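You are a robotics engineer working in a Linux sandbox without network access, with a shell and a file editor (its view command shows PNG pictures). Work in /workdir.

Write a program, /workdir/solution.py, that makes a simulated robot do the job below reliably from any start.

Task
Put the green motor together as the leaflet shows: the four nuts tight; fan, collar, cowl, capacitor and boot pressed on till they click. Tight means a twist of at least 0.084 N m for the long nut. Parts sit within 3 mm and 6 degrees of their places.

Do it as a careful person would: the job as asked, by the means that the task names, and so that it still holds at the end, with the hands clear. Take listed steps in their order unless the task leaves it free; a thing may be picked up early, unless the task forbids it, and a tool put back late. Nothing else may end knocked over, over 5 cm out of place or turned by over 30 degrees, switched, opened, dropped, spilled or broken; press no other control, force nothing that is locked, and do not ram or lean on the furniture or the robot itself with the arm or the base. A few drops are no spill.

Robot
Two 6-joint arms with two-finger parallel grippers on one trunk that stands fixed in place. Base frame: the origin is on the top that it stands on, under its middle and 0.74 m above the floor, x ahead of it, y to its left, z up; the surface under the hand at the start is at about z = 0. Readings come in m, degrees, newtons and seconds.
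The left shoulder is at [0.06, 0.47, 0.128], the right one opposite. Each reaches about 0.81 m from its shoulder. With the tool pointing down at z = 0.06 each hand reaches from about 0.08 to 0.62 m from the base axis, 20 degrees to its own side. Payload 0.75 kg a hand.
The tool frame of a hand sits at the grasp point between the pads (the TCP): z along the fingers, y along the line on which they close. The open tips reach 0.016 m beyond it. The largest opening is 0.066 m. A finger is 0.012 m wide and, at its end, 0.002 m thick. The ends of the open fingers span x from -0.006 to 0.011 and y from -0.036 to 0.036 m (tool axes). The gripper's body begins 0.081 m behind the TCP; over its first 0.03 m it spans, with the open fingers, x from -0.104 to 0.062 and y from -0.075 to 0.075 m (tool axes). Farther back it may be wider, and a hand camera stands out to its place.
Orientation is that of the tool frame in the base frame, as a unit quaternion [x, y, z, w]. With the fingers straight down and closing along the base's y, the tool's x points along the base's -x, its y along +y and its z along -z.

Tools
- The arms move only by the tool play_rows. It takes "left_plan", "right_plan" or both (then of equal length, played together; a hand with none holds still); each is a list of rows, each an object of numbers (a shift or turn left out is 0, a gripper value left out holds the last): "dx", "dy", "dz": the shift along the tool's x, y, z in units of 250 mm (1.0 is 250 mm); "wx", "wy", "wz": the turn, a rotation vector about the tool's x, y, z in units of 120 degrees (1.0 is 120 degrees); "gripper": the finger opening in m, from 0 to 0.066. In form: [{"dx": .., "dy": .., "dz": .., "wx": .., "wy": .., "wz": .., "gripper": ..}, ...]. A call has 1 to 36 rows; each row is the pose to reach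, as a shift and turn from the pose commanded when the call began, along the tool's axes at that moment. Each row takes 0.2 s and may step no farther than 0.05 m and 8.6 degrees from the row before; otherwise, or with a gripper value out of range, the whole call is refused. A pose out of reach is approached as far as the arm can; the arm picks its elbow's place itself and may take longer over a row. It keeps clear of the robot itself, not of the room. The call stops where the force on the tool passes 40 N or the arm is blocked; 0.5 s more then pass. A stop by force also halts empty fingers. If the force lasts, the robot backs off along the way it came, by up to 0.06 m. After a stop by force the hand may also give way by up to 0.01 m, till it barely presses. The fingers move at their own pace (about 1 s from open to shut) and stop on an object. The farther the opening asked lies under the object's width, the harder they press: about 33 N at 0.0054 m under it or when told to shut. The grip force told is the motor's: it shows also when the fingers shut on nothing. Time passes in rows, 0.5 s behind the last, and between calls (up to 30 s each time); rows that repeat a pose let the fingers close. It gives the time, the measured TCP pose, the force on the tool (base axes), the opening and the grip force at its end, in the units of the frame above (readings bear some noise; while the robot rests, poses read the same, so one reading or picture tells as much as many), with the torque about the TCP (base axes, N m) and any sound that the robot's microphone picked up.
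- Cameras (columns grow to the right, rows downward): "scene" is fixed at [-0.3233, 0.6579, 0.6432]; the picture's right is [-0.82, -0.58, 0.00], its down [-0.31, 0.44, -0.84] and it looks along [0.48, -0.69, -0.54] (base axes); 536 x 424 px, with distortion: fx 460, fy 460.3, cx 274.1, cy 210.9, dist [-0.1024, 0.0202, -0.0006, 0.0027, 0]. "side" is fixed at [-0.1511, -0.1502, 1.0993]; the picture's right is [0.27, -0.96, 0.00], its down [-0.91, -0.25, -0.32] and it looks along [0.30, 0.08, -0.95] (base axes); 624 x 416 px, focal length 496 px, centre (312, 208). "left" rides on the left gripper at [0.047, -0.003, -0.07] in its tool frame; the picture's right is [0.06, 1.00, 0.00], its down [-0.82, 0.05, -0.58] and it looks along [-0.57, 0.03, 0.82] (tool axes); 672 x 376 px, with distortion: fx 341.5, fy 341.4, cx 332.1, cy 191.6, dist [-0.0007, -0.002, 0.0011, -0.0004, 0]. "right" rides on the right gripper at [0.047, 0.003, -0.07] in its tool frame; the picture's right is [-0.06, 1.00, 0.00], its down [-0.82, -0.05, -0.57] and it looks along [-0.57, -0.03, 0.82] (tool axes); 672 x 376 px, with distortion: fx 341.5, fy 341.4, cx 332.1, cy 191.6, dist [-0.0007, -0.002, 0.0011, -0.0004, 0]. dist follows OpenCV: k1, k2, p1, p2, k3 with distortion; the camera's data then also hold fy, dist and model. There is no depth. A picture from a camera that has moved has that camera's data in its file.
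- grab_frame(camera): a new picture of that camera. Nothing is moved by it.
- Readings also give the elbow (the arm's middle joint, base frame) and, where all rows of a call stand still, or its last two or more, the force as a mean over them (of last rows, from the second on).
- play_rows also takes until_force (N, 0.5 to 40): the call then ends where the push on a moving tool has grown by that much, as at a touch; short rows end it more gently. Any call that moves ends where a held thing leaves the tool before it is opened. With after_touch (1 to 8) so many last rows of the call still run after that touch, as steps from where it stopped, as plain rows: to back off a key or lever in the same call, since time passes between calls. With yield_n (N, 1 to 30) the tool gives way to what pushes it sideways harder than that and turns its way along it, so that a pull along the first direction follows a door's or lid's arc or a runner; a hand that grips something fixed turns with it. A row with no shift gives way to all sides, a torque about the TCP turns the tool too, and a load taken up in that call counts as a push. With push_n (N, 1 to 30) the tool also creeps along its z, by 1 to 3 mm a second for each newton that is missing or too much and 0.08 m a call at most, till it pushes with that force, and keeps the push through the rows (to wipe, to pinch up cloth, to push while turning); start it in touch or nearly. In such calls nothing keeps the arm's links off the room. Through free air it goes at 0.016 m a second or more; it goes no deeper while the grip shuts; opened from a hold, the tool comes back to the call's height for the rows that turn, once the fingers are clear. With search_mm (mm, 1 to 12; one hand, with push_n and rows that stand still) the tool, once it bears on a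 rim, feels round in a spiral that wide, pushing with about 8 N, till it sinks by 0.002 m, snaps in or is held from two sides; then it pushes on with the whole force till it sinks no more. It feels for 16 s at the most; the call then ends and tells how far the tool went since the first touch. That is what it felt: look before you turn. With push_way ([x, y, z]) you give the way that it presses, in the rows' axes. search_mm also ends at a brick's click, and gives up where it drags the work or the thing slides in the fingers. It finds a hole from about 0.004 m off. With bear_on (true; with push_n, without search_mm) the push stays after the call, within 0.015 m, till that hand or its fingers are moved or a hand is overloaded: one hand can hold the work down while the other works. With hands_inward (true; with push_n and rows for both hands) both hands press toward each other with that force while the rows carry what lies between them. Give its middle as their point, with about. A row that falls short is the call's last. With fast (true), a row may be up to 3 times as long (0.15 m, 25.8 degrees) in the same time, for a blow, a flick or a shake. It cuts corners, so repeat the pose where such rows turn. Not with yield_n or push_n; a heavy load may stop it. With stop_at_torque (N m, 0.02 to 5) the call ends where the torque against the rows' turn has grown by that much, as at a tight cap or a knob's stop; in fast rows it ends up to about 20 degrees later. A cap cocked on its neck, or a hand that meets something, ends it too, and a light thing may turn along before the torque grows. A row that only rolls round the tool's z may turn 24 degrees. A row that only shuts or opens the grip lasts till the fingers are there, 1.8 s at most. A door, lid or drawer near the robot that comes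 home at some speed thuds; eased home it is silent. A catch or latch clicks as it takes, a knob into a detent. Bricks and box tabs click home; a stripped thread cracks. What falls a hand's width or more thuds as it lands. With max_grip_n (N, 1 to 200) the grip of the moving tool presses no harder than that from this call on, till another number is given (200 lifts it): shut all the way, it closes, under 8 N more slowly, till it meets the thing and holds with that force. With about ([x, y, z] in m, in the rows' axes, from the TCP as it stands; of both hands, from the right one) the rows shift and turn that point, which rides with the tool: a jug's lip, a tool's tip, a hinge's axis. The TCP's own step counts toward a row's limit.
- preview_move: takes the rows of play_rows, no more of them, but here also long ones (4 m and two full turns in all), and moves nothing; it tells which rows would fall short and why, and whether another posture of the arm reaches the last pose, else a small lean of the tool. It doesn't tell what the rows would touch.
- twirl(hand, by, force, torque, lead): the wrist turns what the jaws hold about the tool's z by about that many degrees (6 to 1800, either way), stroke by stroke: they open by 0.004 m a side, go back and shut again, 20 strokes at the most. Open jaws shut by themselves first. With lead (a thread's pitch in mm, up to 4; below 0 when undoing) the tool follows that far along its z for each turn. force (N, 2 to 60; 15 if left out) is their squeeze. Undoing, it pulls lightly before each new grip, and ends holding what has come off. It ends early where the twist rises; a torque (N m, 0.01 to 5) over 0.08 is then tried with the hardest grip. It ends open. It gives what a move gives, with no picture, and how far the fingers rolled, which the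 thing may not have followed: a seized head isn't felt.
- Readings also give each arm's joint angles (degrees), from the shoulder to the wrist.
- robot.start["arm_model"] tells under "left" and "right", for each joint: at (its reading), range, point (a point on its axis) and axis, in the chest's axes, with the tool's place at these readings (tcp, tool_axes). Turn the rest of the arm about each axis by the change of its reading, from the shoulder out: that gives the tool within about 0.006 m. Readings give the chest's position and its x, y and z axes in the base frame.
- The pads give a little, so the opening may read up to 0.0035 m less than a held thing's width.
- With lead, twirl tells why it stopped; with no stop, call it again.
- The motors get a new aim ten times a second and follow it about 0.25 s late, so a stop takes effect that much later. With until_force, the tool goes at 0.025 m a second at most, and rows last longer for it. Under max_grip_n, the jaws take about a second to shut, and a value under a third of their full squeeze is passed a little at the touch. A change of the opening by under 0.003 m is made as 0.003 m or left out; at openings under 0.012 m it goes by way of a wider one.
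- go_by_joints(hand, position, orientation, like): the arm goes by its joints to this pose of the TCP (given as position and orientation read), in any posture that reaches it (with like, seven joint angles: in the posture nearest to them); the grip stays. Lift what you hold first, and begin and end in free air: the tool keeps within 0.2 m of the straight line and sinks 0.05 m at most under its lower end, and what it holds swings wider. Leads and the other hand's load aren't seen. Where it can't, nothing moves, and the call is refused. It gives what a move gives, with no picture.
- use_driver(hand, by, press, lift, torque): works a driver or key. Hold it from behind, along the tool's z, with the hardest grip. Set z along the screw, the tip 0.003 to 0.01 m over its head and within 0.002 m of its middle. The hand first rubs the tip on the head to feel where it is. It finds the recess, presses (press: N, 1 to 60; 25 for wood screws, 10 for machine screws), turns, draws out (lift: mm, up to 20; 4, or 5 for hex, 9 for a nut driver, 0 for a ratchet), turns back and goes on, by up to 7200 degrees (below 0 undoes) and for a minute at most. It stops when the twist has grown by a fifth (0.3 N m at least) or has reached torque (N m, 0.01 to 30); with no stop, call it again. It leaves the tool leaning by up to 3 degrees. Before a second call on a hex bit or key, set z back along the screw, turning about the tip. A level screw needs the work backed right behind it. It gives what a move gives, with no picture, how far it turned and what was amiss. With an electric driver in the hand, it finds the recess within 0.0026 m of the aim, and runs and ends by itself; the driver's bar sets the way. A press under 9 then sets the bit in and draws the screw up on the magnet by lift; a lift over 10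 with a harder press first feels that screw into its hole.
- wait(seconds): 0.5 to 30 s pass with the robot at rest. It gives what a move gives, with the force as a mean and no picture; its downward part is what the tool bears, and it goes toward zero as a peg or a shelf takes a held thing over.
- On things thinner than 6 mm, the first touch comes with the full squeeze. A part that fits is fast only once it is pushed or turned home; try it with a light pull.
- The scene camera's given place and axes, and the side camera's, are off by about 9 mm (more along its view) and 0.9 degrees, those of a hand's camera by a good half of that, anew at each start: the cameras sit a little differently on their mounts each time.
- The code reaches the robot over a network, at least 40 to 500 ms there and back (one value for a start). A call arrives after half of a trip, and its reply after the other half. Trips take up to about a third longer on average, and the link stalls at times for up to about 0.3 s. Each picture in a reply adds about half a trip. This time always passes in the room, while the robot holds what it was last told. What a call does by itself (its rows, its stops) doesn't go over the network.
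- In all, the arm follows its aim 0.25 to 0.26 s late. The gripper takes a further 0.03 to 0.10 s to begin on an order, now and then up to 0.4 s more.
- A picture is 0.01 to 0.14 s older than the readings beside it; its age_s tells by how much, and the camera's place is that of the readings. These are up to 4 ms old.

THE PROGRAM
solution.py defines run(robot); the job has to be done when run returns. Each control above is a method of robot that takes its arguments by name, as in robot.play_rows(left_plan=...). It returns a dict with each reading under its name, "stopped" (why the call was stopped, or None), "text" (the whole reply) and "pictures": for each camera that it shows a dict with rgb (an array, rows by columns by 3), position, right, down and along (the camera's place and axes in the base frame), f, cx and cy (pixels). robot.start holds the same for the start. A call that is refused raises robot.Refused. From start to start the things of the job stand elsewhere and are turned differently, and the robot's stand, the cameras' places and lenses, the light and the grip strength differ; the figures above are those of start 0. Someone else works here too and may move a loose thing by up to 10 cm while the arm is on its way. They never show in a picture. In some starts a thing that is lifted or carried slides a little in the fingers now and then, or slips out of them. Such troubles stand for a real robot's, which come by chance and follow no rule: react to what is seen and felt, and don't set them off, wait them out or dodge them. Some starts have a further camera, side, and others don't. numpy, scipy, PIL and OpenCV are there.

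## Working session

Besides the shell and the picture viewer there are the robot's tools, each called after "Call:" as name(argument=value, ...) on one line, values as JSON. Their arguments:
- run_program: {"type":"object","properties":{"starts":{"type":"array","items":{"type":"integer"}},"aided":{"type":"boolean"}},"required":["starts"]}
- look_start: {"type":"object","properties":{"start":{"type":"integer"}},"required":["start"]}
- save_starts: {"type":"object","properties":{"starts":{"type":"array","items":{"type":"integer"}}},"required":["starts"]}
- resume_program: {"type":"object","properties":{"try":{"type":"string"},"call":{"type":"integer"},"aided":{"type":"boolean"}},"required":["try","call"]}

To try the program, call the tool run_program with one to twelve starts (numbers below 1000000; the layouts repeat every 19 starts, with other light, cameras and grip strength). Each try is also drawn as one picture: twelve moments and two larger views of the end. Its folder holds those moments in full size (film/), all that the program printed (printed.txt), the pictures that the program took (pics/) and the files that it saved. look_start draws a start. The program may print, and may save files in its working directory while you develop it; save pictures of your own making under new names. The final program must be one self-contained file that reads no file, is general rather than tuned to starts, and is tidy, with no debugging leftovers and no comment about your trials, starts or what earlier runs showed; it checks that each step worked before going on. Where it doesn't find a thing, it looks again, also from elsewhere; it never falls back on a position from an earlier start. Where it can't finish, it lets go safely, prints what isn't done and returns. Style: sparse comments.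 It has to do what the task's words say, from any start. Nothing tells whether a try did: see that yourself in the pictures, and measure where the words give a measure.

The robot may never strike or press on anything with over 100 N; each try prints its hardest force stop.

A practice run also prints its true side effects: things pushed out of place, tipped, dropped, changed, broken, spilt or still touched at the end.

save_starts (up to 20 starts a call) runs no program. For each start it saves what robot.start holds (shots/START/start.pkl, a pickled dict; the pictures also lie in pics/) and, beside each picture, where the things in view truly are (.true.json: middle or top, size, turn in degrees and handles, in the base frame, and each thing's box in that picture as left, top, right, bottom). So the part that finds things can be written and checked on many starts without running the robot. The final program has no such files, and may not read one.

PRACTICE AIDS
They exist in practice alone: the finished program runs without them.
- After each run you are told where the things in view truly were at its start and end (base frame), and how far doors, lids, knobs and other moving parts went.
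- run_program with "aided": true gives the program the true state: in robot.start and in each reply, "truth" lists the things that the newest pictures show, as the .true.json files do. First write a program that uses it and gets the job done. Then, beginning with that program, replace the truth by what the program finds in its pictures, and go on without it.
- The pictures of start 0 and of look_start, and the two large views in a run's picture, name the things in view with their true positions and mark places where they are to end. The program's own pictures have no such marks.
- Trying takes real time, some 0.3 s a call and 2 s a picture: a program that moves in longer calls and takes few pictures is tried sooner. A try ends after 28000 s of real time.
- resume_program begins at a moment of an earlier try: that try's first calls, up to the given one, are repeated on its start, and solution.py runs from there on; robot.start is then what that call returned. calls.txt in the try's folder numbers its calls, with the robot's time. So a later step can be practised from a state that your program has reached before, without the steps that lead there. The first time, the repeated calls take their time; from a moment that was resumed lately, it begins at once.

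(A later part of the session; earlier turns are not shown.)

```bash
cd /workdir; cat src/d_view.py src/e_world.py
```

```text
# ---------------------------------------------------------------- pictures

BENCH_TINT = np.array([0.95, 1.0, 1.05])
# hue, its tolerance, and the ramps of saturation and brightness
COLOURS = {"copper": (20, 8, (0.3, 0.5), (0.3, 0.5)), "green": (147, 22, (0.14, 0.24), (0.2, 0.4)),
           "wood": (30, 7, (0.2, 0.3), (0.5, 0.7)), "yellow": (50, 9, (0.2, 0.38), (0.9, 1.2)),
           "brass": (45, 12, (0.06, 0.2), (0.4, 0.6)), "red": (2, 10, (0.25, 0.4), (0.7, 1.0)),
           "pink": (2, 16, (0.08, 0.2), (0.6, 0.9)), "blue": (220, 12, (0.28, 0.42), (0.7, 1.0)),
           "white": (0, 180, (0.3, 0.2), (1.15, 1.35)), "black": (0, 180, (0.5, 0.35), (0.92, 0.72)),
           "steel": (0, 180, (0.3, 0.18), (0.95, 1.25)), "grey": (0, 180, (0.35, 0.25), (0.5, 0.7))}


def on_bench(points):
    return (np.abs(points[..., 0] - 170) < 310) & (np.abs(points[..., 1]) < 480)


class View:
    """One picture with its lens. Points are given in the camera's own frame."""

    def __init__(self, picture):
        self.rgb = np.asarray(picture["rgb"])
        self.image = cv2.GaussianBlur(self.rgb.astype(np.float32), (0, 0), 0.7)
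        self.size = np.array(self.rgb.shape[1::-1])
        self.focal = np.array([picture["f"], picture.get("fy", picture["f"])], float)
        self.centre = np.array([picture["cx"], picture["cy"]], float)
        self.lens = np.array(picture.get("dist", [0] * 5), float)
        axes = np.array([picture["right"], picture["down"], picture["along"]], float).T
        self.told = pose(1000 * np.asarray(picture["position"]), Rotation.from_matrix(axes).as_matrix())
        self.camera = self.told
        self.screens, self.clutter, self.colours = [], [], {}

    def bend(self, flat):
        x, y = flat[..., 0], flat[..., 1]
        k1, k2, p1, p2, k3 = self.lens
        r = np.minimum(x * x + y * y, 2.0)
        gain = 1 + r * (k1 + r * (k2 + r * k3))
        return np.stack([x * gain + 2 * p1 * x * y + p2 * (r + 2 * x * x),
                         y * gain + p1 * (r + 2 * y * y) + 2 * p2 * x * y], -1)

    def project(self, points):
        return self.bend(points[..., :2] / np.maximum(points[..., 2:], 1e-3)) * self.focal + self.centre

    def pixels(self, points):
        """Where points of the base frame show."""
        return self.project(carry(inverse(self.camera), points))

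    def rays(self, pixels):
        bent = (np.asarray(pixels, float) - self.centre) / self.focal
        flat = bent
        for _ in range(6):
            flat = flat + bent - self.bend(flat)
        return unit(np.concatenate([flat, np.ones_like(flat[..., :1])], -1)) @ self.camera[:3, :3].T

    def on_level(self, pixels, z):
        rays, eye = self.rays(pixels), self.camera[:3, 3]
        return eye + rays * (z - eye[2]) / np.minimum(rays[..., 2:], -1e-3)

    def inside(self, pixels, margin=3):
        return ((pixels > margin) & (pixels < self.size - 1 - margin)).all(-1)

    def sample(self, pixels):
        grid = np.asarray(pixels, np.float32)
        grid = grid[None] if grid.ndim == 2 else grid
        values = cv2.remap(self.image, grid[..., 0], grid[..., 1], cv2.INTER_LINEAR, borderMode=cv2.BORDER_REPLICATE)
        return values.reshape(np.shape(pixels)[:-1] + (3,))

    @cached_property
    def gaps(self):
        """For twelve directions, each pixel's distance from the nearest edge that runs that way."""
        grey = self.image.mean(-1, keepdims=True)
        layers = np.dstack([grey, 1.4 * (self.image - grey)])
        dx, dy = cv2.Sobel(layers, -1, 1, 0), cv2.Sobel(layers, -1, 0, 1)
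        best = (dx ** 2 + dy ** 2).argmax(-1)[..., None]
        slope = np.concatenate([np.take_along_axis(d, best, -1) for d in (dx, dy)], -1)
        lines = cv2.Canny(slope[..., 0].astype(np.int16), slope[..., 1].astype(np.int16), 20, 36, L2gradient=True) > 0
        bins = [direction_bins(slope, shift) for shift in (-1, 0, 1)]
        return np.array([cv2.distanceTransform(np.uint8(~(lines & np.any([b == k for b in bins], 0))), cv2.DIST_L2, 3)
                         for k in range(12)])

    def cover(self, shapes, margin=0):
        """The pixels that these shapes, placed in the camera's frame, may cover."""
        mask = np.zeros(self.rgb.shape[:2], np.uint8)
        for solids, place in shapes:
            for solid in solids:
                points = carry(place, solid.hull)
                points = points[points[:, 2] > 0.25 * norm(points, axis=1)]
                if len(points) > 2:
                    cv2.fillConvexPoly(mask, cv2.convexHull(np.rint(self.project(points)).astype(np.int32)), 1)
        return cv2.dilate(mask, np.ones((2 * margin + 1,) * 2)) > 0

    @cached_property
    def tones(self):
        """Hue, saturation and brightness, taken against the bench top."""
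        rows, columns = np.mgrid[:self.size[1], :self.size[0]].astype(np.float32)
        grid = np.dstack([columns, rows])[4::8, 4::8]
        floor = self.on_level(grid, 0)
        bare = ~self.cover(self.screens, 4)[4::8, 4::8] & on_bench(floor)
        values = self.image[4::8, 4::8] + 1
        bare &= np.ptp(values, axis=-1) < 0.3 * values.max(-1)
        bare &= ~self.cover(self.clutter)[4::8, 4::8]
        if bare.sum() < 40:
            bare[:] = True
        values = np.log(values[bare])
        x, y = columns / self.size[0] - 0.5, rows / self.size[0] - 0.3
        terms = np.dstack([1 + 0 * x, x, y, x * x, x * y, y * y])
        known, level = terms[4::8, 4::8][bare], values.mean(1)
        base, surface = np.median(level), np.zeros(6)
        for _ in range(5):
            weight = 1 / (1 + ((level - base - known @ surface) / 0.07) ** 2) ** 2
            surface = np.linalg.solve(known.T @ (weight[:, None] * known) + 0.1 * np.eye(6),
                                      known.T @ (weight * (level - base)))
        cast = np.average(values - level[:, None], 0, weight) - np.log(BENCH_TINT)
        plain = self.image / np.exp((base + (terms @ surface).clip(-0.3, 0.3))[..., None] + cast)
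        return cv2.split(cv2.cvtColor(plain.astype(np.float32), cv2.COLOR_RGB2HSV))

    def colour(self, name):
        """How well each pixel suits a colour, from 0 to 1."""
        if name not in self.colours:
            hue, saturation, brightness = self.tones
            middle, width, (s0, s1), (b0, b1) = COLOURS[name]
            self.colours[name] = (ramp(np.abs(wrap(hue - middle)), width + 6, width) * ramp(saturation, s0, s1)
                                  * ramp(brightness, b0, b1))
        return self.colours[name]

    def edges(self, pixels, normals, reach, pitch=0.5):
        """Offsets along the normals at which the colour changes across them, and how strongly."""
        half = int(np.ceil(reach / pitch)) + 2
        steps = pitch * np.arange(-half, half + 1)
        line = pixels[:, None] + steps[None, :, None] * normals[:, None]
        beside = (normals[:, ::-1] * [1, -1])[:, None]
        one, middle, other = (self.sample(line + k * beside) for k in (-1, 0, 1))
        profile = (one + middle + other) / 3
        across = contrast((profile[:, 2:] - profile[:, :-2]) / (2 * pitch))
        strength = np.sqrt(np.maximum(across - 2 * contrast((one - other)[:, 1:-1] / 2), 0))
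        low, mid, high = across[:, :-2] ** 0.5, across[:, 1:-1] ** 0.5, across[:, 2:] ** 0.5
        peak = (mid > low) & (mid >= high) & (strength[:, 1:-1] > 1.5)
        offsets = steps[2:-2] + 0.5 * pitch * (low - high) / np.minimum(low - 2 * mid + high, -1e-6)
        return np.where(peak, offsets, 0), np.where(peak, strength[:, 1:-1], 0)

    def trace(self, solids, place, others=(), spacing=3.5):
        """The visible lines of a shape: its own points, their pixels and the outward normals there."""
        eye = inverse(place)[:3, 3]
        points, tangents, outward = outline(solids, eye, spacing * norm(eye) / self.focal[0])
        seen = carry(place, points)
        pixels = self.project(seen)
        along = unit(self.project(carry(place, points + 0.1 * tangents)) - pixels)
        normals = along[:, ::-1] * [1, -1]
        side = ((self.project(carry(place, points + 0.1 * outward)) - pixels) * normals).sum(1)
        normals *= np.where(side < 0, -1, 1)[:, None]
        keep = self.inside(pixels) & (seen[:, 2] > 10)
        keep[keep] = ~screened(others, carry(place, points + 0.15 * outward)[keep])
        return points[keep], pixels[keep], normals[keep], keep.mean()


def direction_bins(normals, shift=0.0):
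    return np.rint(np.arctan2(normals[..., 1], normals[..., 0]) * 12 / np.pi + shift).astype(int) % 12


def ramp(value, low, high):
    return np.clip((value - low) / (high - low), 0, 1)


def contrast(change):
    grey = change.mean(-1)
    return grey ** 2 + 2 * ((change - grey[..., None]) ** 2).sum(-1)


def screened(others, points):
    """Which points of the camera's frame lie behind these shapes."""
    out = np.zeros(len(points), bool)
    for solids, place in others:
        back = inverse(place)
        out |= hidden(solids, carry(back, points), back[:3, 3])
    return out


class Fit:
    """A shape fitted to the edges of a picture.

    place is its pose in the camera's frame; spread is the covariance of a step in its own axes.
    """

    def __init__(self, view, solids, place, spread, reach=4.0, others=(), start=None):
        self.view, self.solids, self.others = view, solids, others
        self.guess, self.place = place, place if start is None else start
        self.score, self.count, self.share, self.swell = 0.0, 0, 0.0, 0.0
        prior = np.zeros((7, 7))
        prior[:6, :6] = np.linalg.inv(spread + 1e-6 * np.eye(6))
        prior[6, 6] = 0.25 ** -2
        while self.settle(prior, reach) and reach > 1.6:
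            reach = max(1.6, 0.6 * reach)

    def settle(self, prior, reach):
        points, pixels, normals, self.share = self.view.trace(self.solids, self.place, self.others)
        self.points, self.count = points, len(points)
        if self.count < 10:
            self.score = 0.0
            return False
        offsets, strength = self.view.edges(pixels, normals, reach + 1)
        merit = strength / (strength + 8)
        slopes = np.array([((self.view.project(carry(nudged(self.place, n), points)) - pixels) * normals).sum(1)
                           for n in np.eye(6) * 0.05]).T / 0.05
        slopes = np.c_[slopes, np.ones(self.count)]
        start = np.r_[step_between(self.guess, self.place), 0]
        step = np.r_[np.zeros(6), self.swell]
        worth = min(1.0, 40 / self.count) / 0.5 ** 2
        for width in reach * np.array([0.7, 0.6, 0.5, 0.45, 0.45]):
            miss = offsets - (slopes @ step)[:, None]
            likely = merit * np.exp(-0.5 * (miss / width) ** 2)
            best = np.arange(self.count), likely.argmax(1)
            weight = worth * likely[best] / (likely[best] + 0.15)
            normal = slopes.T @ (weight[:, None] * slopes)
            pull = slopes.T @ (weight * offsets[best])
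            step = np.linalg.solve(normal + prior, pull - prior @ start)
        self.hits = (np.abs(offsets[best] - slopes @ step) < 0.9) & (strength[best] > 2)
        self.score = float(np.mean(np.where(self.hits, strength[best] / (strength[best] + 1), 0)))
        self.place, self.swell = nudged(self.place, step[:6]), step[6]
        pull = pull - normal[:, :6] @ step[:6]
        gain = normal[:6, 6] / (normal[6, 6] + prior[6, 6])
        self.information = normal[:6, :6] - np.outer(gain, normal[6, :6])
        self.pull = pull[:6] - gain * pull[6]
        return True


def search(view, solids, place, spread, others=(), paint=None, count=500):
    """Samples poses round a doubtful one; gives the merit and the pose that suits edges and colours best."""
    points, pixels, normals, _ = view.trace(solids, place, others, spacing=4.0)
    if len(points) < 8:
        return 0.0, place
    random = np.random.default_rng(0)
    chosen = random.permutation(len(points))[:160]
    points, pixels, bins = points[chosen], pixels[chosen], direction_bins(normals[chosen])

    def shown(steps, points):
        moved = points + steps[:, None, :3] + np.cross(np.radians(steps[:, None, 3:]), points)
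        where = np.rint(view.project(carry(place, moved))).astype(int).clip(0, view.size - 1)
        return where[..., 1], where[..., 0]

    slopes = np.array([(view.project(carry(nudged(place, n), points)) - pixels).ravel() for n in 0.05 * np.eye(6)])
    stiffness = slopes @ slopes.T / 0.05 ** 2 / len(points)
    prior = np.linalg.inv(spread + 1e-6 * np.eye(6))
    doubt = np.sqrt(np.trace(stiffness @ spread))
    steps = random.normal(size=(4 * count, 6)) @ np.linalg.cholesky(spread + 1e-6 * np.eye(6)).T
    for width in np.geomspace(np.clip(doubt / 4, 1.5, 6), 1.0, 3 + int(min(doubt / 4, 5))):
        merit = np.exp(-0.5 * (view.gaps[(bins, *shown(steps, points))] / width) ** 2).sum(1) / (len(points) + 4)
        for colour, spots in paint or ():
            merit += 0.6 * view.colour(colour)[shown(steps, spots)].mean(1) / len(paint)
        merit -= 0.004 * ((steps @ prior) * steps).sum(1)
        best = steps[np.argsort(-merit)[:count // 20]]
        scatter = np.linalg.cholesky(np.linalg.inv(4 * prior + stiffness / (0.7 * width) ** 2))
        steps = np.vstack([best, np.repeat(best, 20, 0) + random.normal(size=(20 * len(best), 6)) @ scatter.T])
    return merit.max(), nudged(place, best[0])


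# ---------------------------------------------------------------- what is where

def variances(*deviations):
    return np.diag(np.square(np.hstack(deviations).astype(float)))


class Filter:
    """A Kalman filter over the errors of both arms and of the things' poses."""

    def __init__(self):
        self.spread = np.zeros((0, 0))
        self.members = []

    def enter(self, member, spread):
        size = len(self.spread)
        member.span = slice(size, size + len(spread))
        self.spread = np.pad(self.spread, (0, len(spread)))
        self.members.append(member)
        self.reset(member, spread)

    def reset(self, member, spread, parent=None):
        """Starts a member anew, by itself or as riding on a parent."""
        self.spread[member.span] = self.spread[:, member.span] = 0
        if parent:
            link = transfer(inverse(member.pose) @ parent.pose)
            self.spread[member.span] = link @ self.spread[parent.span]
            self.spread[:, member.span] = self.spread[:, parent.span] @ link.T
        self.spread[member.span, member.span] += spread

    def fade(self, span, keep, deviations):
        self.spread[span] *= keep
        self.spread[:, span] *= keep
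        self.spread[span, span] += (1 - keep ** 2) * variances(deviations)

    def rows(self, *blocks):
        out = np.zeros((6, len(self.spread)))
        for member, block in blocks:
            out[:, member.span] = block
        return out

    def weigh(self, rows, expected, fit, blur):
        """The correction that a fit asks for, the doubt that it removes, and how surprising it is."""
        offset = step_between(expected, fit.place)
        soften = np.linalg.inv(np.eye(6) + fit.information @ blur)
        information = soften @ fit.information
        vector = soften @ (fit.information @ offset + fit.pull)
        across = self.spread @ rows.T
        inner = np.linalg.inv(np.eye(6) + information @ rows @ across)
        weights = inner @ vector
        return across @ weights, across @ inner @ information @ across.T, weights @ rows @ across @ weights

    def correct(self, correction, certainty):
        self.spread -= (certainty + certainty.T) / 2
        for member in self.members:
            member.correct(correction[member.span])


class Thing:
    def __init__(self, kind, place, state="loose"):
        self.kind, self.pose, self.state = kind, place, state
        self.missed = False

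    def correct(self, step):
        self.pose = nudged(self.pose, step)

    @property
    def middle(self):
        return carry(self.pose, self.kind.middle)


class Linkage:
    """An arm as it truly stands: its joints are offset, bend under weight and wander a little."""
    WANDER = (0.06, 0.08, 0.08, 0.1, 0.1, 0.1)

    def __init__(self, side, start, estimate):
        self.side, self.filter = side, estimate
        way = 1 if side == "left" else -1
        self.chain = Chain(1000 * np.array(start["chest position"]) + (60, 470 * way, 0), side == "left")
        self.load = 0.0
        self.errors = np.zeros(18)
        self.q = None
        self.read(start)
        self.mount = pose()
        estimate.enter(self, variances((1.5, 1.5, 1.5, 3, 3, 2), (0.01, 0.06, 0.06, 0.3, 0.3, 0.1), self.WANDER,
                                       (5, 5, 5, 0.4, 0.4, 0.4)))

    def read(self, reply):
        side = self.side
        q = np.delete(np.array(reply[side + "_joint angles"], float), 2)
        place = 1000 * np.array(reply[side + "_position"])
        slopes = self.chain.jacobian(q)[:3]
        q += slopes.T @ np.linalg.solve(slopes @ slopes.T + 4 * np.eye(3), place - self.chain.tool(q)[:3, 3])
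        self.stand(q)
        self.width = 1000 * reply[side + "_grip_width"]
        self.force = np.array(reply[side + "_contact_force"], float)

    def stand(self, q):
        if self.q is not None:
            keep = np.exp(-norm(q - self.q) / 40)
            self.errors[12:] *= keep
            self.filter.fade(slice(self.span.start + 12, self.span.start + 18), keep, self.WANDER)
        self.q = q

    def correct(self, step):
        self.errors += step[:18]
        self.mount = nudged(self.mount, step[18:])

    def deviation(self, q):
        return self.errors[:6] + self.errors[6:12] * self.chain.moments(q, self.load) + self.errors[12:]

    @property
    def joints(self):
        return self.q + self.deviation(self.q)

    @property
    def tool(self):
        return self.chain.tool(self.joints)

    @property
    def camera(self):
        return self.tool @ self.mount

    def slopes(self):
        """How the camera's pose, in its own axes, depends on the errors."""
        own = np.kron(np.eye(2), self.tool[:3, :3].T) @ self.chain.jacobian(self.joints)
        joints = transfer(inverse(self.mount)) @ own
        return np.hstack([joints, joints * self.chain.moments(self.q, self.load), joints, np.eye(6)])


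STANDING = variances(8, 8, 0.1, 0.1, 0.1, 15)


class World:
    """The things on the bench, kept up to date from pictures."""

    def __init__(self):
        self.filter = Filter()
        self.things = []

    def add(self, kind, place, state="loose", spread=STANDING):
        thing = Thing(kind, place, state)
        self.filter.enter(thing, spread)
        self.things.append(thing)
        return thing

    def of(self, kind, *states):
        return [t for t in self.things if t.kind is kind and (t.state in states or not states)]

    def present(self):
        return [t for t in self.things if t.state in ("loose", "placed", "fixed")]

    def shapes(self, view, things):
        back = inverse(view.camera)
        return [(t.kind.solids, back @ t.pose) for t in things] + [(MAST, back)]

    def in_front(self, view, kind, place, thing=None):
        """The shapes that may hide a part of a thing at this place in the camera's frame."""
        middle, near = carry(place, kind.middle), []
        for other in self.present():
            there = carry(inverse(view.camera), other.middle)
            cone = np.arcsin(min(1, other.kind.size / norm(there))) + np.arcsin(min(1, kind.size / norm(middle)))
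            if other is not thing and np.arccos(min(1, unit(there) @ unit(middle))) < cone:
                near.append(other)
        return view.screens + self.shapes(view, near)

    def expect(self, view, thing):
        place = inverse(view.camera) @ thing.pose
        rows = self.filter.rows((view.arm, -transfer(inverse(place)) @ view.arm.slopes()))
        if thing in self.things:
            rows[:, thing.span] = np.eye(6)
        return place, rows, rows @ self.filter.spread @ rows.T

    def accept(self, view, thing, fit, limit=30.0):
        place, rows, _ = self.expect(view, thing)
        sight = np.r_[inverse(place)[:3, 3] - thing.kind.middle, 0, 0, 0]
        blur = variances([0.12] * 3, [0.15] * 3) + np.outer(sight, sight) * (0.12 / thing.kind.radius + 0.002) ** 2
        correction, certainty, fit.surprise = self.filter.weigh(rows, place, fit, blur)
        if fit.surprise > limit:
            return False
        self.filter.correct(correction, certainty)
        view.camera = view.arm.camera
        return True

    def match(self, view, thing, extra=0.0):
        """Fits a thing near where it is expected."""
        place, _, spread = self.expect(view, thing)
        spread = 2 * spread + variances([0.3] * 3, [0.3] * 3) + extra
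        return locate(view, thing.kind, place, spread, self.in_front(view, thing.kind, place, thing))

    def calibrate_mount(self, view):
        """Finds the camera's place on the hand from the outlines of the empty fingers."""
        arm = view.arm
        solids, expected = finger_edges(arm.width), inverse(arm.mount)
        rows = self.filter.rows((arm, np.hstack([np.zeros((6, 18)), -transfer(arm.mount)])))
        spread = 2 * rows @ self.filter.spread @ rows.T + variances([0.3] * 3, [0.1] * 3)
        fit = Fit(view, solids, expected, spread, start=search(view, solids, expected, spread, count=1500)[1])
        if fit.score < 0.75:
            return False
        self.filter.correct(*self.filter.weigh(rows, expected, fit, variances([0.4] * 3, [0.2] * 3))[:2])
        return True

    def candidates(self, view, kind):
        """Places where the picture has this kind's colour and nothing known stands."""
        colour, inner, outer, level = kind.paint[0]
        pitch = float(np.clip(outer / 8, 1.0, 4.0))
        xs, ys = np.arange(-140, 480, pitch), np.arange(-480, 480, pitch)
        points = np.dstack([*np.meshgrid(xs, ys), np.full((len(ys), len(xs)), level)])
        seen = carry(inverse(view.camera), points).astype(np.float32)
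        pixels = np.where(seen[..., 2:] > 20, view.project(seen), -9).astype(np.float32)
        taken = [t for t in self.present() if not t.missed and (t.kind.height > 20 or t.kind.radius > kind.radius - 3)]
        free = ~view.cover(view.screens + self.shapes(view, taken), 1)
        suits, shown = (cv2.remap(np.float32(layer), pixels, None, cv2.INTER_LINEAR)
                        for layer in (view.colour(colour) * free, free))
        reach = kind.radius + 7
        radii = norm(np.dstack(np.mgrid[-reach:reach + pitch:pitch, -reach:reach + pitch:pitch]), axis=-1)
        band, beyond = (radii > inner - 0.5) & (radii < outer + 0.5), (radii > reach - 4) & (radii < reach)
        rest = (radii < inner - 2) | beyond if 2 < inner < 9 else beyond
        mean = lambda layer, kernel: cv2.filter2D(layer, -1, np.float32(kernel / kernel.sum()))
        response = (mean(suits, band) - mean(suits, rest)) / np.maximum(mean(shown, band), 0.6)
        peaks = (response > 0.3) & (response == cv2.dilate(response, np.ones((int(kind.radius / pitch) * 2 + 1,) * 2)))
        return [points[peaks][i] * [1, 1, 0] for i in np.argsort(-response[peaks])[:6]]

    def examine(self, view, kind, spot):
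        """The best fit of an upright thing of this kind near a spot."""
        extra = variances([2 + kind.radius / 10] * 2, 0.1, 0.1, 0.1, 6)
        yaws = np.arange(0, kind.period or 1, 15)
        fits = [self.match(view, Thing(kind, pose(spot, rz(yaw))), extra) for yaw in yaws]
        return max(fits, key=lambda fit: fit.score)

    def discover(self, view, kind):
        """Fits of things of this kind that are not known to stand there."""
        found = []
        for spot in self.candidates(view, kind):
            fit = self.examine(view, kind, spot)
            if fit.score > 0.6 and fit.paint > 0.5 and fit.share > 0.55:
                found.append(fit)
        return found


def locate(view, kind, place, spread, others):
    """Fits a kind of thing near a pose in the camera's frame, searching first if that is doubtful."""
    middle = carry(place, kind.middle)
    across = np.eye(3) - np.outer(unit(middle), unit(middle))
    motion = across @ place[:3, :3] @ transfer(pose(-kind.middle))[:3]
    doubt = np.sqrt(np.trace(motion @ spread @ motion.T)) * view.focal[0] / norm(middle)

    def paint(place):
        bands = [(colour, spots[~screened(others + [(kind.solids, place)], carry(place, spots + 0.5 * UP))
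                                & view.inside(view.project(carry(place, spots)))]) for colour, spots in kind.spots]
        return [band for band in bands if len(band[1]) > 3]

    start = search(view, kind.solids, place, spread, others, paint(place))[1] if doubt > 2 else place
    fit = Fit(view, kind.solids, place, spread, 3.0, others, start)
    fit.paint = min((view.colour(colour)[tuple(np.rint(view.project(carry(fit.place, spots))).astype(int).T[::-1])].mean()
                     for colour, spots in paint(fit.place)), default=0.0)
    return fit
```

```bash
cd /workdir; cat src/f_arm.py src/g_scene.py
```

```text
# ---------------------------------------------------------------- moving

PLAY = np.array([0.29, 0.18, 0.5, 0.2, 0.22, 0.27])
PLAY_UNDER_LOAD = np.array([0, 0.06, 0, 0, 0, 0])
SAG = np.array([0, 0.12, 0.12, 0.4, 0.4, 0])
GIVE = np.array([0.2, 0.2, 0.2, 0.4, 0.4, 0])
SCATTER = 0.1
OPEN = 66.0
LEAST_ELBOW = 27.0


class Arm(Linkage):
    """Drives an arm to true poses, allowing for the sag and the friction of its joints."""

    def __init__(self, robot, side, estimate):
        super().__init__(side, robot.start, estimate)
        self.robot = robot
        self.command = None
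        self.way = np.ones(6)
        self.bias = {-1: np.zeros(6), 1: np.zeros(6)}
        self.held = self.seen = None
        self.reply = robot.start

    @property
    def grip(self):
        """The pose of the held part in the tool's frame."""
        return self.mount @ self.seen

    def take(self, reply):
        self.reply = reply
        self.read(reply)
        return reply

    def lag(self, q, way):
        moments = self.chain.moments(q, self.load)
        return (SAG * moments - way * (PLAY + PLAY_UNDER_LOAD * np.abs(moments))
                + (1 + way) / 2 * self.bias[1] + (1 - way) / 2 * self.bias[-1])

    def reach(self, tool):
        """The joints for a pose, or None if they would be out of range."""
        q = self.chain.joints(tool)
        return q if (np.abs(q - LIMITS.mean(1)) < np.ptp(LIMITS, axis=1) / 2 - 6).all() and q[2] > LEAST_ELBOW else None

    def sync(self):
        """Gives the arm a known command near where it stands."""
        q = self.q - self.lag(self.q, np.zeros(6))
        q[2] = max(q[2], 16)
        tool = self.chain.tool(q)
        try:
            self.take(self.robot.go_by_joints(hand=self.side, position=(tool[:3, 3] / 1000).tolist(),
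                                              orientation=Rotation.from_matrix(tool[:3, :3]).as_quat().tolist()))
            self.command = q
        except self.robot.Refused:
            self.command = self.q - self.lag(self.q, np.zeros(6))

    def rows(self, commands, grip=None):
        start, rows = self.chain.tool(self.command), []
        for q, width in zip(commands, np.broadcast_to(np.array(grip, object), len(commands))):
            step = step_between(start, self.chain.tool(q)) / np.repeat([250, 120], 3)
            rows.append(dict(zip(("dx", "dy", "dz", "wx", "wy", "wz"), map(float, step))))
            if width is not None:
                rows[-1]["gripper"] = float(np.clip(width, 0, OPEN)) / 1000
        return rows

    def send(self, commands, grip=None, **options):
        """Plays joint commands; tells whether the arm went through all of them."""
        for first in range(0, len(commands), 36):
            batch = commands[first:first + 36]
            reply = self.take(self.robot.play_rows(**{self.side + "_plan": self.rows(batch, grip)}, **options))
            self.command = batch[-1].copy()
            if reply["stopped"] or any("out of reach" in key for key in reply):
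                note("stopped", self.side, reply["stopped"], [reply[k] for k in reply if "out of reach" in k])  # dev
                self.command = self.q.copy()
                return False
        return True

    def follow(self, path, grip=None, free=True, relax=False, **options):
        """Goes through true joint angles. In free air it relaxes idle joints and learns how far the others trail."""
        here, commands, moved = self.q.copy(), [], np.zeros(6, bool)
        command = here - self.lag(here, np.zeros(6)) if free or relax else self.command
        for joints in path:
            goal = joints - self.deviation(joints - self.errors[:6])
            going = np.abs(goal - here) > 0.04
            self.way = np.where(going, np.sign(goal - here), self.way)
            command = np.where(going, goal - self.lag(goal, self.way), command)
            command[2] = max(command[2], 14)
            here, moved = np.where(going, goal, here), moved | going
            commands.append(command)
        done = self.send(commands, grip, **options)
        if done and free:
            error = np.clip(self.q - here, -0.6, 0.6) * moved
            for way in (-1, 1):
                self.bias[way] += error * np.where(self.way == way, 0.35, 0.1)
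        return done

    def line(self, goal, step=8.0, start=None):
        """Joints along a straight line to a pose."""
        start = self.tool if start is None else start
        move = step_between(start, goal)
        count = int(max(norm(move[:3]) / step, norm(move[3:]) / 5)) + 1
        return [self.chain.joints(nudged(start, move * k / count)) for k in range(1, count + 1)]

    def glide(self, goal, step=8.0, **options):
        return self.follow(self.line(goal, step), **options)

    def point_slopes(self, point):
        """Shift of a point that rides with the tool, and the tool's turn, for one degree of each joint."""
        slopes = self.chain.jacobian(self.joints)
        slopes[:3] += np.radians(np.cross(slopes[3:].T, self.tool[:3, :3] @ point)).T
        return slopes

    def settle(self, goal, point, within, gap=0.0, tries=8):
        """Corrects till a point that rides with the tool lies at its goal, or where a plunge of gap leads there.

        Each joint that moves stops a little at random, so as few are used as will do.
        within holds the tolerances across, upward, in lean and in turn.
        """
        for attempt in range(tries + 1):
            slopes, tool = self.point_slopes(point), self.tool
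            miss = np.r_[carry(goal, point) - carry(tool, point), turn_of(goal[:3, :3] @ tool[:3, :3].T)]
            weigh = np.eye(6)
            if gap:
                weigh[[0, 1, 3, 4], 2] = -slopes[[0, 1, 3, 4], 1] / slopes[2, 1]
                miss += gap * slopes[:, 1] / slopes[2, 1]
            note("settle", attempt, weigh @ miss)  # dev
            weigh /= np.repeat(within, (2, 1, 2, 1))[:, None]
            slopes, miss = weigh @ slopes, weigh @ miss
            if max(norm(miss[:2]), abs(miss[2]), norm(miss[3:5]), abs(miss[5])) < 1:
                return True
            options = []
            for use in map(np.array, list(itertools.product((0, 1), repeat=6))[1:]):
                change = np.linalg.solve((slopes * use).T @ (slopes * use) + 0.05 * np.eye(6), use * (slopes.T @ miss))
                options.append((((SCATTER * slopes * use) ** 2).sum() + ((slopes @ change - miss) ** 2).sum(), tuple(change)))
            if attempt == tries or not self.follow([self.joints + min(options)[1]]):
                return False

    def plunge(self, point, depth):
        """Lowers a point by the shoulder alone, which keeps its aim."""
        change = np.eye(6)[1] * depth / -self.point_slopes(point)[2, 1]
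        shares = np.linspace(0, 1, int(abs(depth) / 2) + 2)
        return self.follow([self.joints + change * share for share in shares], free=False, relax=True)

    def wiggle(self, radius):
        """Circles the hand by its wrist while the rest of the arm keeps pressing."""
        middle = self.command.copy()
        swing = [np.r_[0, 0, 0, around(radius, angle)[:2], 0] for angle in range(0, 420, 30)]
        return self.send([middle + step for step in swing] + [middle])

    def push(self, point, force):
        """Presses straight down at a point, each joint wound up by its share of the force."""
        twists = -force * np.degrees(self.point_slopes(point)[2]) / 1000
        command = self.q - self.lag(self.q, np.clip(twists, -1, 1)) + GIVE * twists
        return self.send(list(np.linspace(self.command, command, 5)[1:]) + [command] * 2)

    def rolls(self, angle, pace=23.9):
        """Commands that turn the hand clockwise by that angle."""
        goal = self.command + np.eye(6)[5] * self.chain.sign * angle
        return list(np.linspace(self.command, goal, int(abs(angle) / pace) + 2)[1:])

    def clears_body(self, tool):
        """Asks the robot whether a low pose near the arm's own base is allowed."""
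        if tool[2, 3] > 120 or norm((tool[:3, 3] - self.chain.shoulder)[:2]) > 280:
            return True
        path = [self.chain.joints(shifted(tool, rise * UP)) for rise in (170, -7)]
        rows = self.rows([q - self.deviation(q) for q in path])
        return "fall short" not in self.robot.preview_move(**{self.side + "_plan": rows})["text"]

    def open_to(self, width):
        self.send([self.command], grip=width)

    def picture(self):
        view = View(self.robot.grab_frame(camera=self.side)["pictures"][self.side])
        view.arm, view.q, view.fits = self, self.q, {}
        self.aim(view)
        return view

    def aim(self, view):
        view.camera = self.camera
        view.screens = [(fingers(round(self.width)), inverse(self.mount))]
        if self.held:
            view.screens.append((self.held.kind.solids, self.seen))

    def feel(self, view):
        """Fits the held part in a picture, also where it has slid or swung; tells whether it was found."""
        kind, best = self.held.kind, None
        tips = transfer(inverse(self.grip) @ pose((kind.pad, 0, TIP - 4)))
        for slide, swing in ((0.5, 1.0), (2.5, 4), (4, 14)):
            spread = tips @ variances(slide, 0.4, slide, 0.5, swing, min(swing, 4)) @ tips.T
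            fit = locate(view, kind, self.seen, spread, view.screens[:1])
            note("feel", kind.name, slide, fit.score, fit.paint, step_between(self.grip, self.mount @ fit.place))  # dev
            if best is None or fit.score > best.score + 0.06:
                best = fit
            if best.score > 0.72:
                break
        note_fit(view, self.held, best)  # dev
        if best.score > 0.5:
            self.seen = best.place
            self.aim(view)
        return best.score > 0.5

    def paced(self, path, speed=28.0):
        """Picks rows along a fine path so that the arm starts and stops gently."""
        tools = [self.chain.tool(q) for q in path]
        steps = [step_between(a, b) for a, b in zip(tools, tools[1:])]
        gone = np.r_[0, np.cumsum([max(norm(s[:3]) / speed, norm(s[3:]) / 6.5, 1e-6) for s in steps])]
        count = int(gone[-1]) + 3
        rate = np.minimum(np.minimum(np.arange(1, count + 1), np.arange(count, 0, -1)) / 3, 1)
        marks = np.cumsum(rate) / rate.sum() * gone[-1]
        return list(np.array([np.interp(marks, gone, column) for column in np.array(path).T]).T)


class Room:
    """What the hands must keep clear of, as points with a margin each."""
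    FIXED = np.vstack([cloud(MAST, 10)] + [cloud(PEDESTAL, 14) + (60, y, 0) for y in (-470, 470)])

    def __init__(self, world, skip=()):
        things = [t for t in world.present() if t not in skip]
        groups = [(self.FIXED, 4.0)] + [(carry(t.pose, t.kind.cloud), 15.0 if t.kind is LEAFLET else 0.0) for t in things]
        self.points = np.vstack([points for points, _ in groups]).astype(np.float32)
        self.margins = np.concatenate([np.full(len(points), margin) for points, margin in groups])

    def clearance(self, tool, width, load=None, most=30.0):
        """The least gap round the hand; load is the kind and the in-hand pose of what it carries."""
        local = (self.points - np.float32(tool[:3, 3])) @ np.float32(tool[:3, :3])
        x, y, z = local.T
        near = (np.abs(x + 20) < 135) & (np.abs(y) < 125) & (np.abs(z + 50) < 220)
        local, margins, gap = local[near], self.margins[near], most
        x, y, z = local.T
        for block in fingers(round(width)) + BODY:
            low, high = block.corners.min(0) - gap - 15, block.corners.max(0) + gap + 15
            close = (x > low[0]) & (x < high[0]) & (y > low[1]) & (y < high[1]) & (z > low[2]) & (z < high[2])
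            if close.any():
                gap = min(gap, (block.distance(local[close]) - margins[close]).min())
        gap = min(gap, 3 * carry(tool, np.vstack([block.corners for block in BODY]))[:, 2].min())
        if load and len(local):
            kind, grip = load
            own = carry(inverse(grip), local)
            outside = np.maximum(norm(own[:, :2], axis=1) - kind.radius, np.abs(own[:, 2] - kind.height / 2) - kind.height / 2)
            gap = min(gap, (outside - margins).min())
        return gap

    def route(self, arm, goal, width):
        """Stretches of joint angles that lead to a pose without touching anything, or None."""
        load = arm.held and (arm.held.kind, arm.grip)
        ends = [arm.tool, goal]
        slack = [self.clearance(tool, width, load) for tool in ends]

        def bottom(tool):
            return carry(tool, carry(arm.grip, arm.held.kind.cloud) if load else [(0, 0, TIP)])[:, 2].min()

        floor = min(20.0, *(bottom(end) - 4 for end in ends))

        def safe(path, margin):
            for i in np.argsort(np.arange(len(path)) * 0.618 % 1):
                tool = arm.chain.tool(path[i])
                need = min(margin, *(gap - 1.5 + margin / 120 * norm((tool - end)[:3, 3]) for gap, end in zip(slack, ends)))
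                if path[i][2] < 13 or bottom(tool) < floor or self.clearance(tool, width, load, margin + 1) < need:
                    return False
            return True

        @lru_cache(None)
        def leg(end, level, inward, margin):
            """The way between an end and a raised pose nearer to the shoulder, if it is free."""
            way = unit((arm.chain.shoulder - ends[end][:3, 3]) * [1, 1, 0])
            if norm((arm.chain.shoulder - ends[end][:3, 3])[:2]) - inward < 120 * bool(inward):
                return None
            top = shifted(ends[end], max(level - ends[end][2, 3], 0) * UP + inward * way)
            while arm.chain.joints(top)[2] < LEAST_ELBOW - 2:
                top = shifted(top, 5 * way)
            path = [arm.chain.joints(ends[end])] + arm.line(top, 10, ends[end])
            return path if safe(path, margin) else None

        levels = min(end[2, 3] for end in ends) + np.array([0, 30, 60, 90, 120, 150, 190, 230, 270])
        options = itertools.product(levels[levels < 380], *[(0, 70, 140, 210)] * 2, (18, 10, 5))
        for level, a, b, margin in sorted(options, key=lambda o: o[0] + 0.6 * (o[1] + o[2]) - 40 * o[3]):
            out, back = leg(0, level, a, margin), leg(1, level, b, margin)
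            if out and back:
                across = list(np.linspace(out[-1], back[-1], int(np.abs(back[-1] - out[-1]).max() / 1.5) + 2))
                if safe(across, margin):
                    note("route", level, a, b, margin, slack)  # dev
                    return [path for path in (out, across, back[::-1]) if np.abs(path[-1] - path[0]).max() > 0.3]
        return None


# ---------------------------------------------------------------- looking about

PARTS = {SHIELD: 1, COWL: 1, FAN: 1, BOOT: 1, CAPACITOR: 1, BEARING: 1, SLINGER: 1, SEAL: 1, COLLAR: 1, SPACER: 1, NUT: 4}


def pointing(yaw, tilt):
    """Tool axes with the camera's view along yaw and the fingers tilted that way."""
    return rz(yaw) @ ry(-tilt) @ DOWN


class Bench:
    """Both arms and what they know of the bench."""

    def __init__(self, robot):
        self.robot = robot
        self.world = World()
        self.arms = [Arm(robot, side, self.world.filter) for side in SIDES]
        self.left, self.right = self.arms
        self.housing = self.cup = None
        self.lens = {}

    def outward(self, arm, point):
        return heading(point[:2] - arm.chain.shoulder[:2])

    def station(self, arm, bearing, radius, level, tilt=0.0, roll=0.0):
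        """A pose by its bearing from the shoulder, counted from straight ahead toward the other arm."""
        yaw = bearing * arm.chain.sign
        return pose(arm.chain.shoulder * [1, 1, 0] + around(radius, yaw, level), pointing(yaw + roll, tilt))

    def park(self, arm):
        home = self.station(arm, 35, 230, 280)
        if norm((arm.tool - home)[:3, 3]) > 30:
            self.travel(arm, home)

    def travel(self, arm, goal, grip=None, skip=()):
        """Takes a hand to a pose round whatever is in the way."""
        other = self.arms[arm is self.left]
        if norm((other.tool - goal)[:3, 3]) < 380 and not other.held:
            self.park(other)
        stretches = Room(self.world, skip).route(arm, goal, max(arm.width, grip or 0))
        if stretches is None:
            raise Trouble("no free way for the %s hand" % arm.side)
        rows = [row for stretch in stretches for row in arm.paced(stretch, 20 if arm.load > 0.3 else 28)]
        if not arm.follow(rows or [arm.chain.joints(goal)], grip):
            arm.sync()
            raise Trouble("the %s hand was stopped on its way" % arm.side)

    def look(self, arm, discover=True):
        view = arm.picture()
        view.gripped = arm.held and arm.feel(view)
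        self.study(view, discover)
        return view

    def study(self, view, discover=True):
        """Brings everything that a picture shows up to date."""
        world = self.world
        view.clutter = world.shapes(view, world.present())
        distance = lambda thing: norm(thing.middle - view.camera[:3, 3])
        for thing in sorted(world.present(), key=lambda t: distance(t) / t.kind.size):
            kind, middle = thing.kind, carry(inverse(view.camera), thing.middle)
            size = kind.size * view.focal[0] / distance(thing)
            if kind is LEAFLET or thing in view.fits or middle[2] < 20 or size < 9 or not view.inside(view.project(middle), -size):
                continue
            fit = world.match(view, thing)
            good = fit.count > 20 and (fit.share > 0.25 or fit.count > 50) and fit.score > 0.55
            if good and (thing.state != "loose" or fit.paint > 0.25) and world.accept(view, thing, fit):
                view.fits[thing], thing.missed = fit, False
            elif thing.state == "loose" and fit.share > 0.8 and size > 13:
                thing.missed = True
            note_fit(view, thing, fit)  # dev
        if discover:
            self.find_more(view)
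        note_view(self, view)  # dev

    @contextmanager
    def recall(self, view):
        """Puts an earlier picture where the arm is now known to have stood."""
        arm, now = view.arm, view.arm.q
        arm.stand(view.q)
        arm.aim(view)
        yield view
        arm.stand(now)

    def find_more(self, view):
        world = self.world
        if not world.of(BLOCK):
            for fit in world.discover(view, BLOCK)[:1]:
                block = world.add(BLOCK, upright(view.camera @ fit.place), "fixed")
                world.accept(view, block, fit)
                world.add(ROTOR, shifted(block.pose, 8 * UP), spread=variances(2, 2, 0.3, 1, 1, 0.1))
        for kind, count in PARTS.items():
            if sum(not t.missed for t in world.of(kind)) < count:
                for fit in world.discover(view, kind):
                    self.enter(view, kind, fit)

    def enter(self, view, kind, fit):
        """Books a fit as a part that was missed or not yet known."""
        world, place = self.world, upright(view.camera @ fit.place)
        taken = Room(world, [t for t in world.things if t.missed]).points
        if abs(place[1, 3]) > 440 or norm(taken[taken[:, 2] < 20, :2] - place[:2, 3], axis=1).min() < 0.6 * kind.width / 2 + 2:
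            return
        gap = lambda thing: norm((thing.pose - place)[:2, 3])
        thing = min((t for t in world.of(kind) if t.missed), key=gap, default=None)
        if not (thing and gap(thing) < 20) and len(world.of(kind)) < PARTS[kind]:
            thing = world.add(kind, place)
        elif thing:
            thing.pose, thing.state, thing.missed = place, "loose", False
            world.filter.reset(thing, STANDING)
        else:
            return
        note("found", kind.name, place[:2, 3], round(fit.score, 2), round(fit.paint, 2))  # dev
        if world.accept(view, thing, fit):
            view.fits[thing] = fit

    def calibrate(self, arm):
        """Learns the errors of an arm from its fingers and from views of the housing."""
        world, views, mounted = self.world, [], 0
        for bearing, radius, level in ((77, 300, 270), (60, 300, 290), (92, 300, 290), (75, 220, 330), (75, 370, 290)):
            self.travel(arm, self.station(arm, bearing, radius, level, 5), OPEN)
            view = self.lens[arm.side] = arm.picture()
            if not mounted:
                arm.mount = inverse(arm.chain.tool(arm.q)) @ view.told
                mounted += world.calibrate_mount(view)
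                arm.aim(view)
            fit = next((f for f in world.discover(view, HOUSING) if f.score > 0.66), None) if not self.housing else None
            if fit:
                self.housing = world.add(HOUSING, upright(view.camera @ fit.place), "fixed",
                                         variances(30, 30, 0.1, 0.05, 0.05, 10))
            elif self.housing:
                fit = max((world.match(view, self.housing, variances([spread] * 3, [spread / 10] * 3))
                           for spread in (0, 3, 8)), key=lambda f: f.score)
            note("first look", arm.side, mounted, fit and fit.score)  # dev
            if mounted and fit and fit.score > 0.66 and world.accept(view, self.housing, fit):
                break
        else:
            raise Trouble("the housing was not found")
        centre = self.housing.pose[:3, 3]
        yaw = self.outward(arm, centre)
        for back, level, roll, tilt in ((75, 225, 0, 0), (45, 215, 45, 10), (45, 215, -45, 10), (125, 220, 0, 20)):
            self.travel(arm, pose(centre - around(back, yaw + roll) + level * UP, pointing(yaw + roll, tilt)))
            views.append(self.look(arm, discover=False))
        return views

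    def find_cup(self, views):
        spots = [self.housing.pose @ pose(around(CUP_RADIUS, angle)) for angle in range(0, 360, 90)]
        merits = np.zeros(4)
        for view in views:
            for i, spot in enumerate(spots):
                place = inverse(view.camera) @ spot
                fit = locate(view, CUP, place, variances(0.7, 0.7, 0.7, 0.3, 0.3, 0.3), self.world.in_front(view, CUP, place))
                merits[i] += fit.count * (fit.score - 0.5)
        note("cup", merits)  # dev
        if merits.max() < 10:
            raise Trouble("the capacitor's cup was not found")
        self.cup = self.world.add(CUP, spots[merits.argmax()], "fixed")
        self.world.filter.reset(self.cup, variances(0.4, 0.4, 0.3, 0.05, 0.05, 0.05), self.housing)

    def find_leaflet(self, views):
        """Places the leaflet where its border has paper inside and something darker outside."""
        share = np.linspace(-1, 1, 9)
        border = np.array([(210 * s, 0) for s in share[1:-1]] * 2 + [(210 * w, 130 + 110 * s) for w in (-1, 1) for s in share])
        inward = np.array([(0, 1)] * 14 + [(1, 0)] * 9 + [(-1, 0)] * 9)
        board = np.array([UP * 0 + (0, 1, 0), unit((135, 0, 265))])

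        def merit(poses, depth):
            total = np.zeros(len(poses))
            for view in views:
                light, free = view.tones[2] * (view.tones[1] < 0.3), np.float32(~view.cover(view.screens, 4))
                values = []
                for way in (1, -1):
                    own = (border + way * depth * inward) @ board
                    flat = (own[:, 0] + 1j * own[:, 1]) * np.exp(1j * np.radians(poses[:, 2:])) + poses[:, :1] + 1j * poses[:, 1:2]
                    seen = carry(inverse(view.camera), np.dstack([flat.real, flat.imag, own[:, 2] + 0 * flat.real]))
                    pixels = np.where(seen[..., 2:] > 30, view.project(seen), -9).astype(np.float32)
                    values.append([cv2.remap(np.float32(layer), pixels, None, cv2.INTER_NEAREST)
                                   for layer in (ramp(light, 1.1, 1.3), free)])
                (inner, a), (outer, b) = values
                total += ((inner - outer) * a * b).sum(1)
            return total

        poses = np.mgrid[220:520:10.0, -220:221:12.0, -24:25:4.0].reshape(3, -1).T
        best = poses[merit(poses, 11).argmax()]
        poses = best + np.mgrid[-16:17:2.0, -18:19:3.0, -5:5.1:1.0].reshape(3, -1).T
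        merits = merit(poses, 4)
        x, y, yaw = poses[merits.argmax()]
        note("leaflet", x, y, yaw, merits.max())  # dev
        if merits.max() > 10:
            self.world.add(LEAFLET, pose((x, y, 0), rz(yaw)), "fixed")

    def survey(self):
        for arm in self.arms:
            arm.sync()
        for arm in self.arms:
            home = arm.chain.joints(self.station(arm, 35, 230, 280))
            arm.follow(arm.paced(np.linspace(arm.joints, home, 30)), OPEN)
        views = []
        for arm in (self.right, self.left):
            views += self.calibrate(arm)
            self.park(arm)
        for view in views:
            view.camera = view.arm.chain.tool(view.q + view.arm.deviation(view.q)) @ view.arm.mount
        self.find_cup(views)
        self.find_leaflet(views)
        for view in views:
            with self.recall(view):
                self.study(view)
        self.seek([ROTOR, *PARTS], views)

    def lacking(self, kind):
        return sum(not t.missed for t in self.world.of(kind)) < PARTS.get(kind, 1)

    def coverage(self, view, spots):
        """How well a picture would show a small thing at each of these spots."""
        seen = carry(inverse(view.camera), spots)
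        pixels = view.project(seen)
        shown = view.inside(pixels, 20) & (seen[:, 2] > 50)
        mask = view.cover(view.screens + self.world.shapes(view, [t for t in self.world.present() if t.kind.height > 20]), 12)
        shown[shown] = ~mask[tuple(pixels[shown].astype(int).T[::-1])]
        return shown * ramp(norm(seen, axis=1), 460, 300) * ramp((view.camera[2, 3]) / norm(seen, axis=1), 0.55, 0.8)

    def seek(self, kinds, views=(), most=16):
        """Looks at what has been seen least of the bench till all things of these kinds are found."""
        spots = np.mgrid[-110:390:12.0, -420:421:12.0, 8:9].reshape(3, -1).T
        unseen = np.where(cKDTree(Room.FIXED).query(spots)[0] > 15, 1.0, 0.0)
        for view in views:
            unseen *= 1 - 0.85 * self.coverage(view, spots)
        for _ in range(most):
            wanted = [kind for kind in kinds if self.lacking(kind)]
            if not wanted:
                return True
            likely = np.ones(len(spots))
            for thing in self.world.things:
                if thing.kind in wanted and thing.missed:
                    likely += 20 * np.exp(-(norm(spots - thing.pose[:3, 3], axis=1) / 110) ** 4)
            options, room = [], Room(self.world)
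            for arm in [arm for arm in self.arms if not arm.held]:
                view = copy.copy(self.lens[arm.side])
                view.screens = [(fingers(OPEN), inverse(arm.mount))]
                for bearing, radius, roll in itertools.product(range(25, 120, 15), range(140, 540, 65), (-60, 0, 60)):
                    tool = self.station(arm, bearing, radius, 215, -10, roll)
                    if arm.reach(tool) is not None and norm(tool - arm.tool) > 15 and room.clearance(tool, OPEN) > 22:
                        view.camera = tool @ arm.mount
                        gain = (likely * unseen * self.coverage(view, spots)).sum()
                        options.append((gain / (1 + norm((tool - arm.tool)[:3, 3]) / 900), arm, tool))
            _, arm, tool = max(options, key=lambda option: option[0])
            note("seek", [k.name for k in wanted], arm.side, tool[:3, 3], _)  # dev
            self.travel(arm, tool, OPEN)
            unseen *= 1 - 0.85 * self.coverage(self.look(arm), spots)
        return False


def upright(place, level=0.0):
    return pose((*place[:2, 3], level), rz(heading(place[:, 0])))
```

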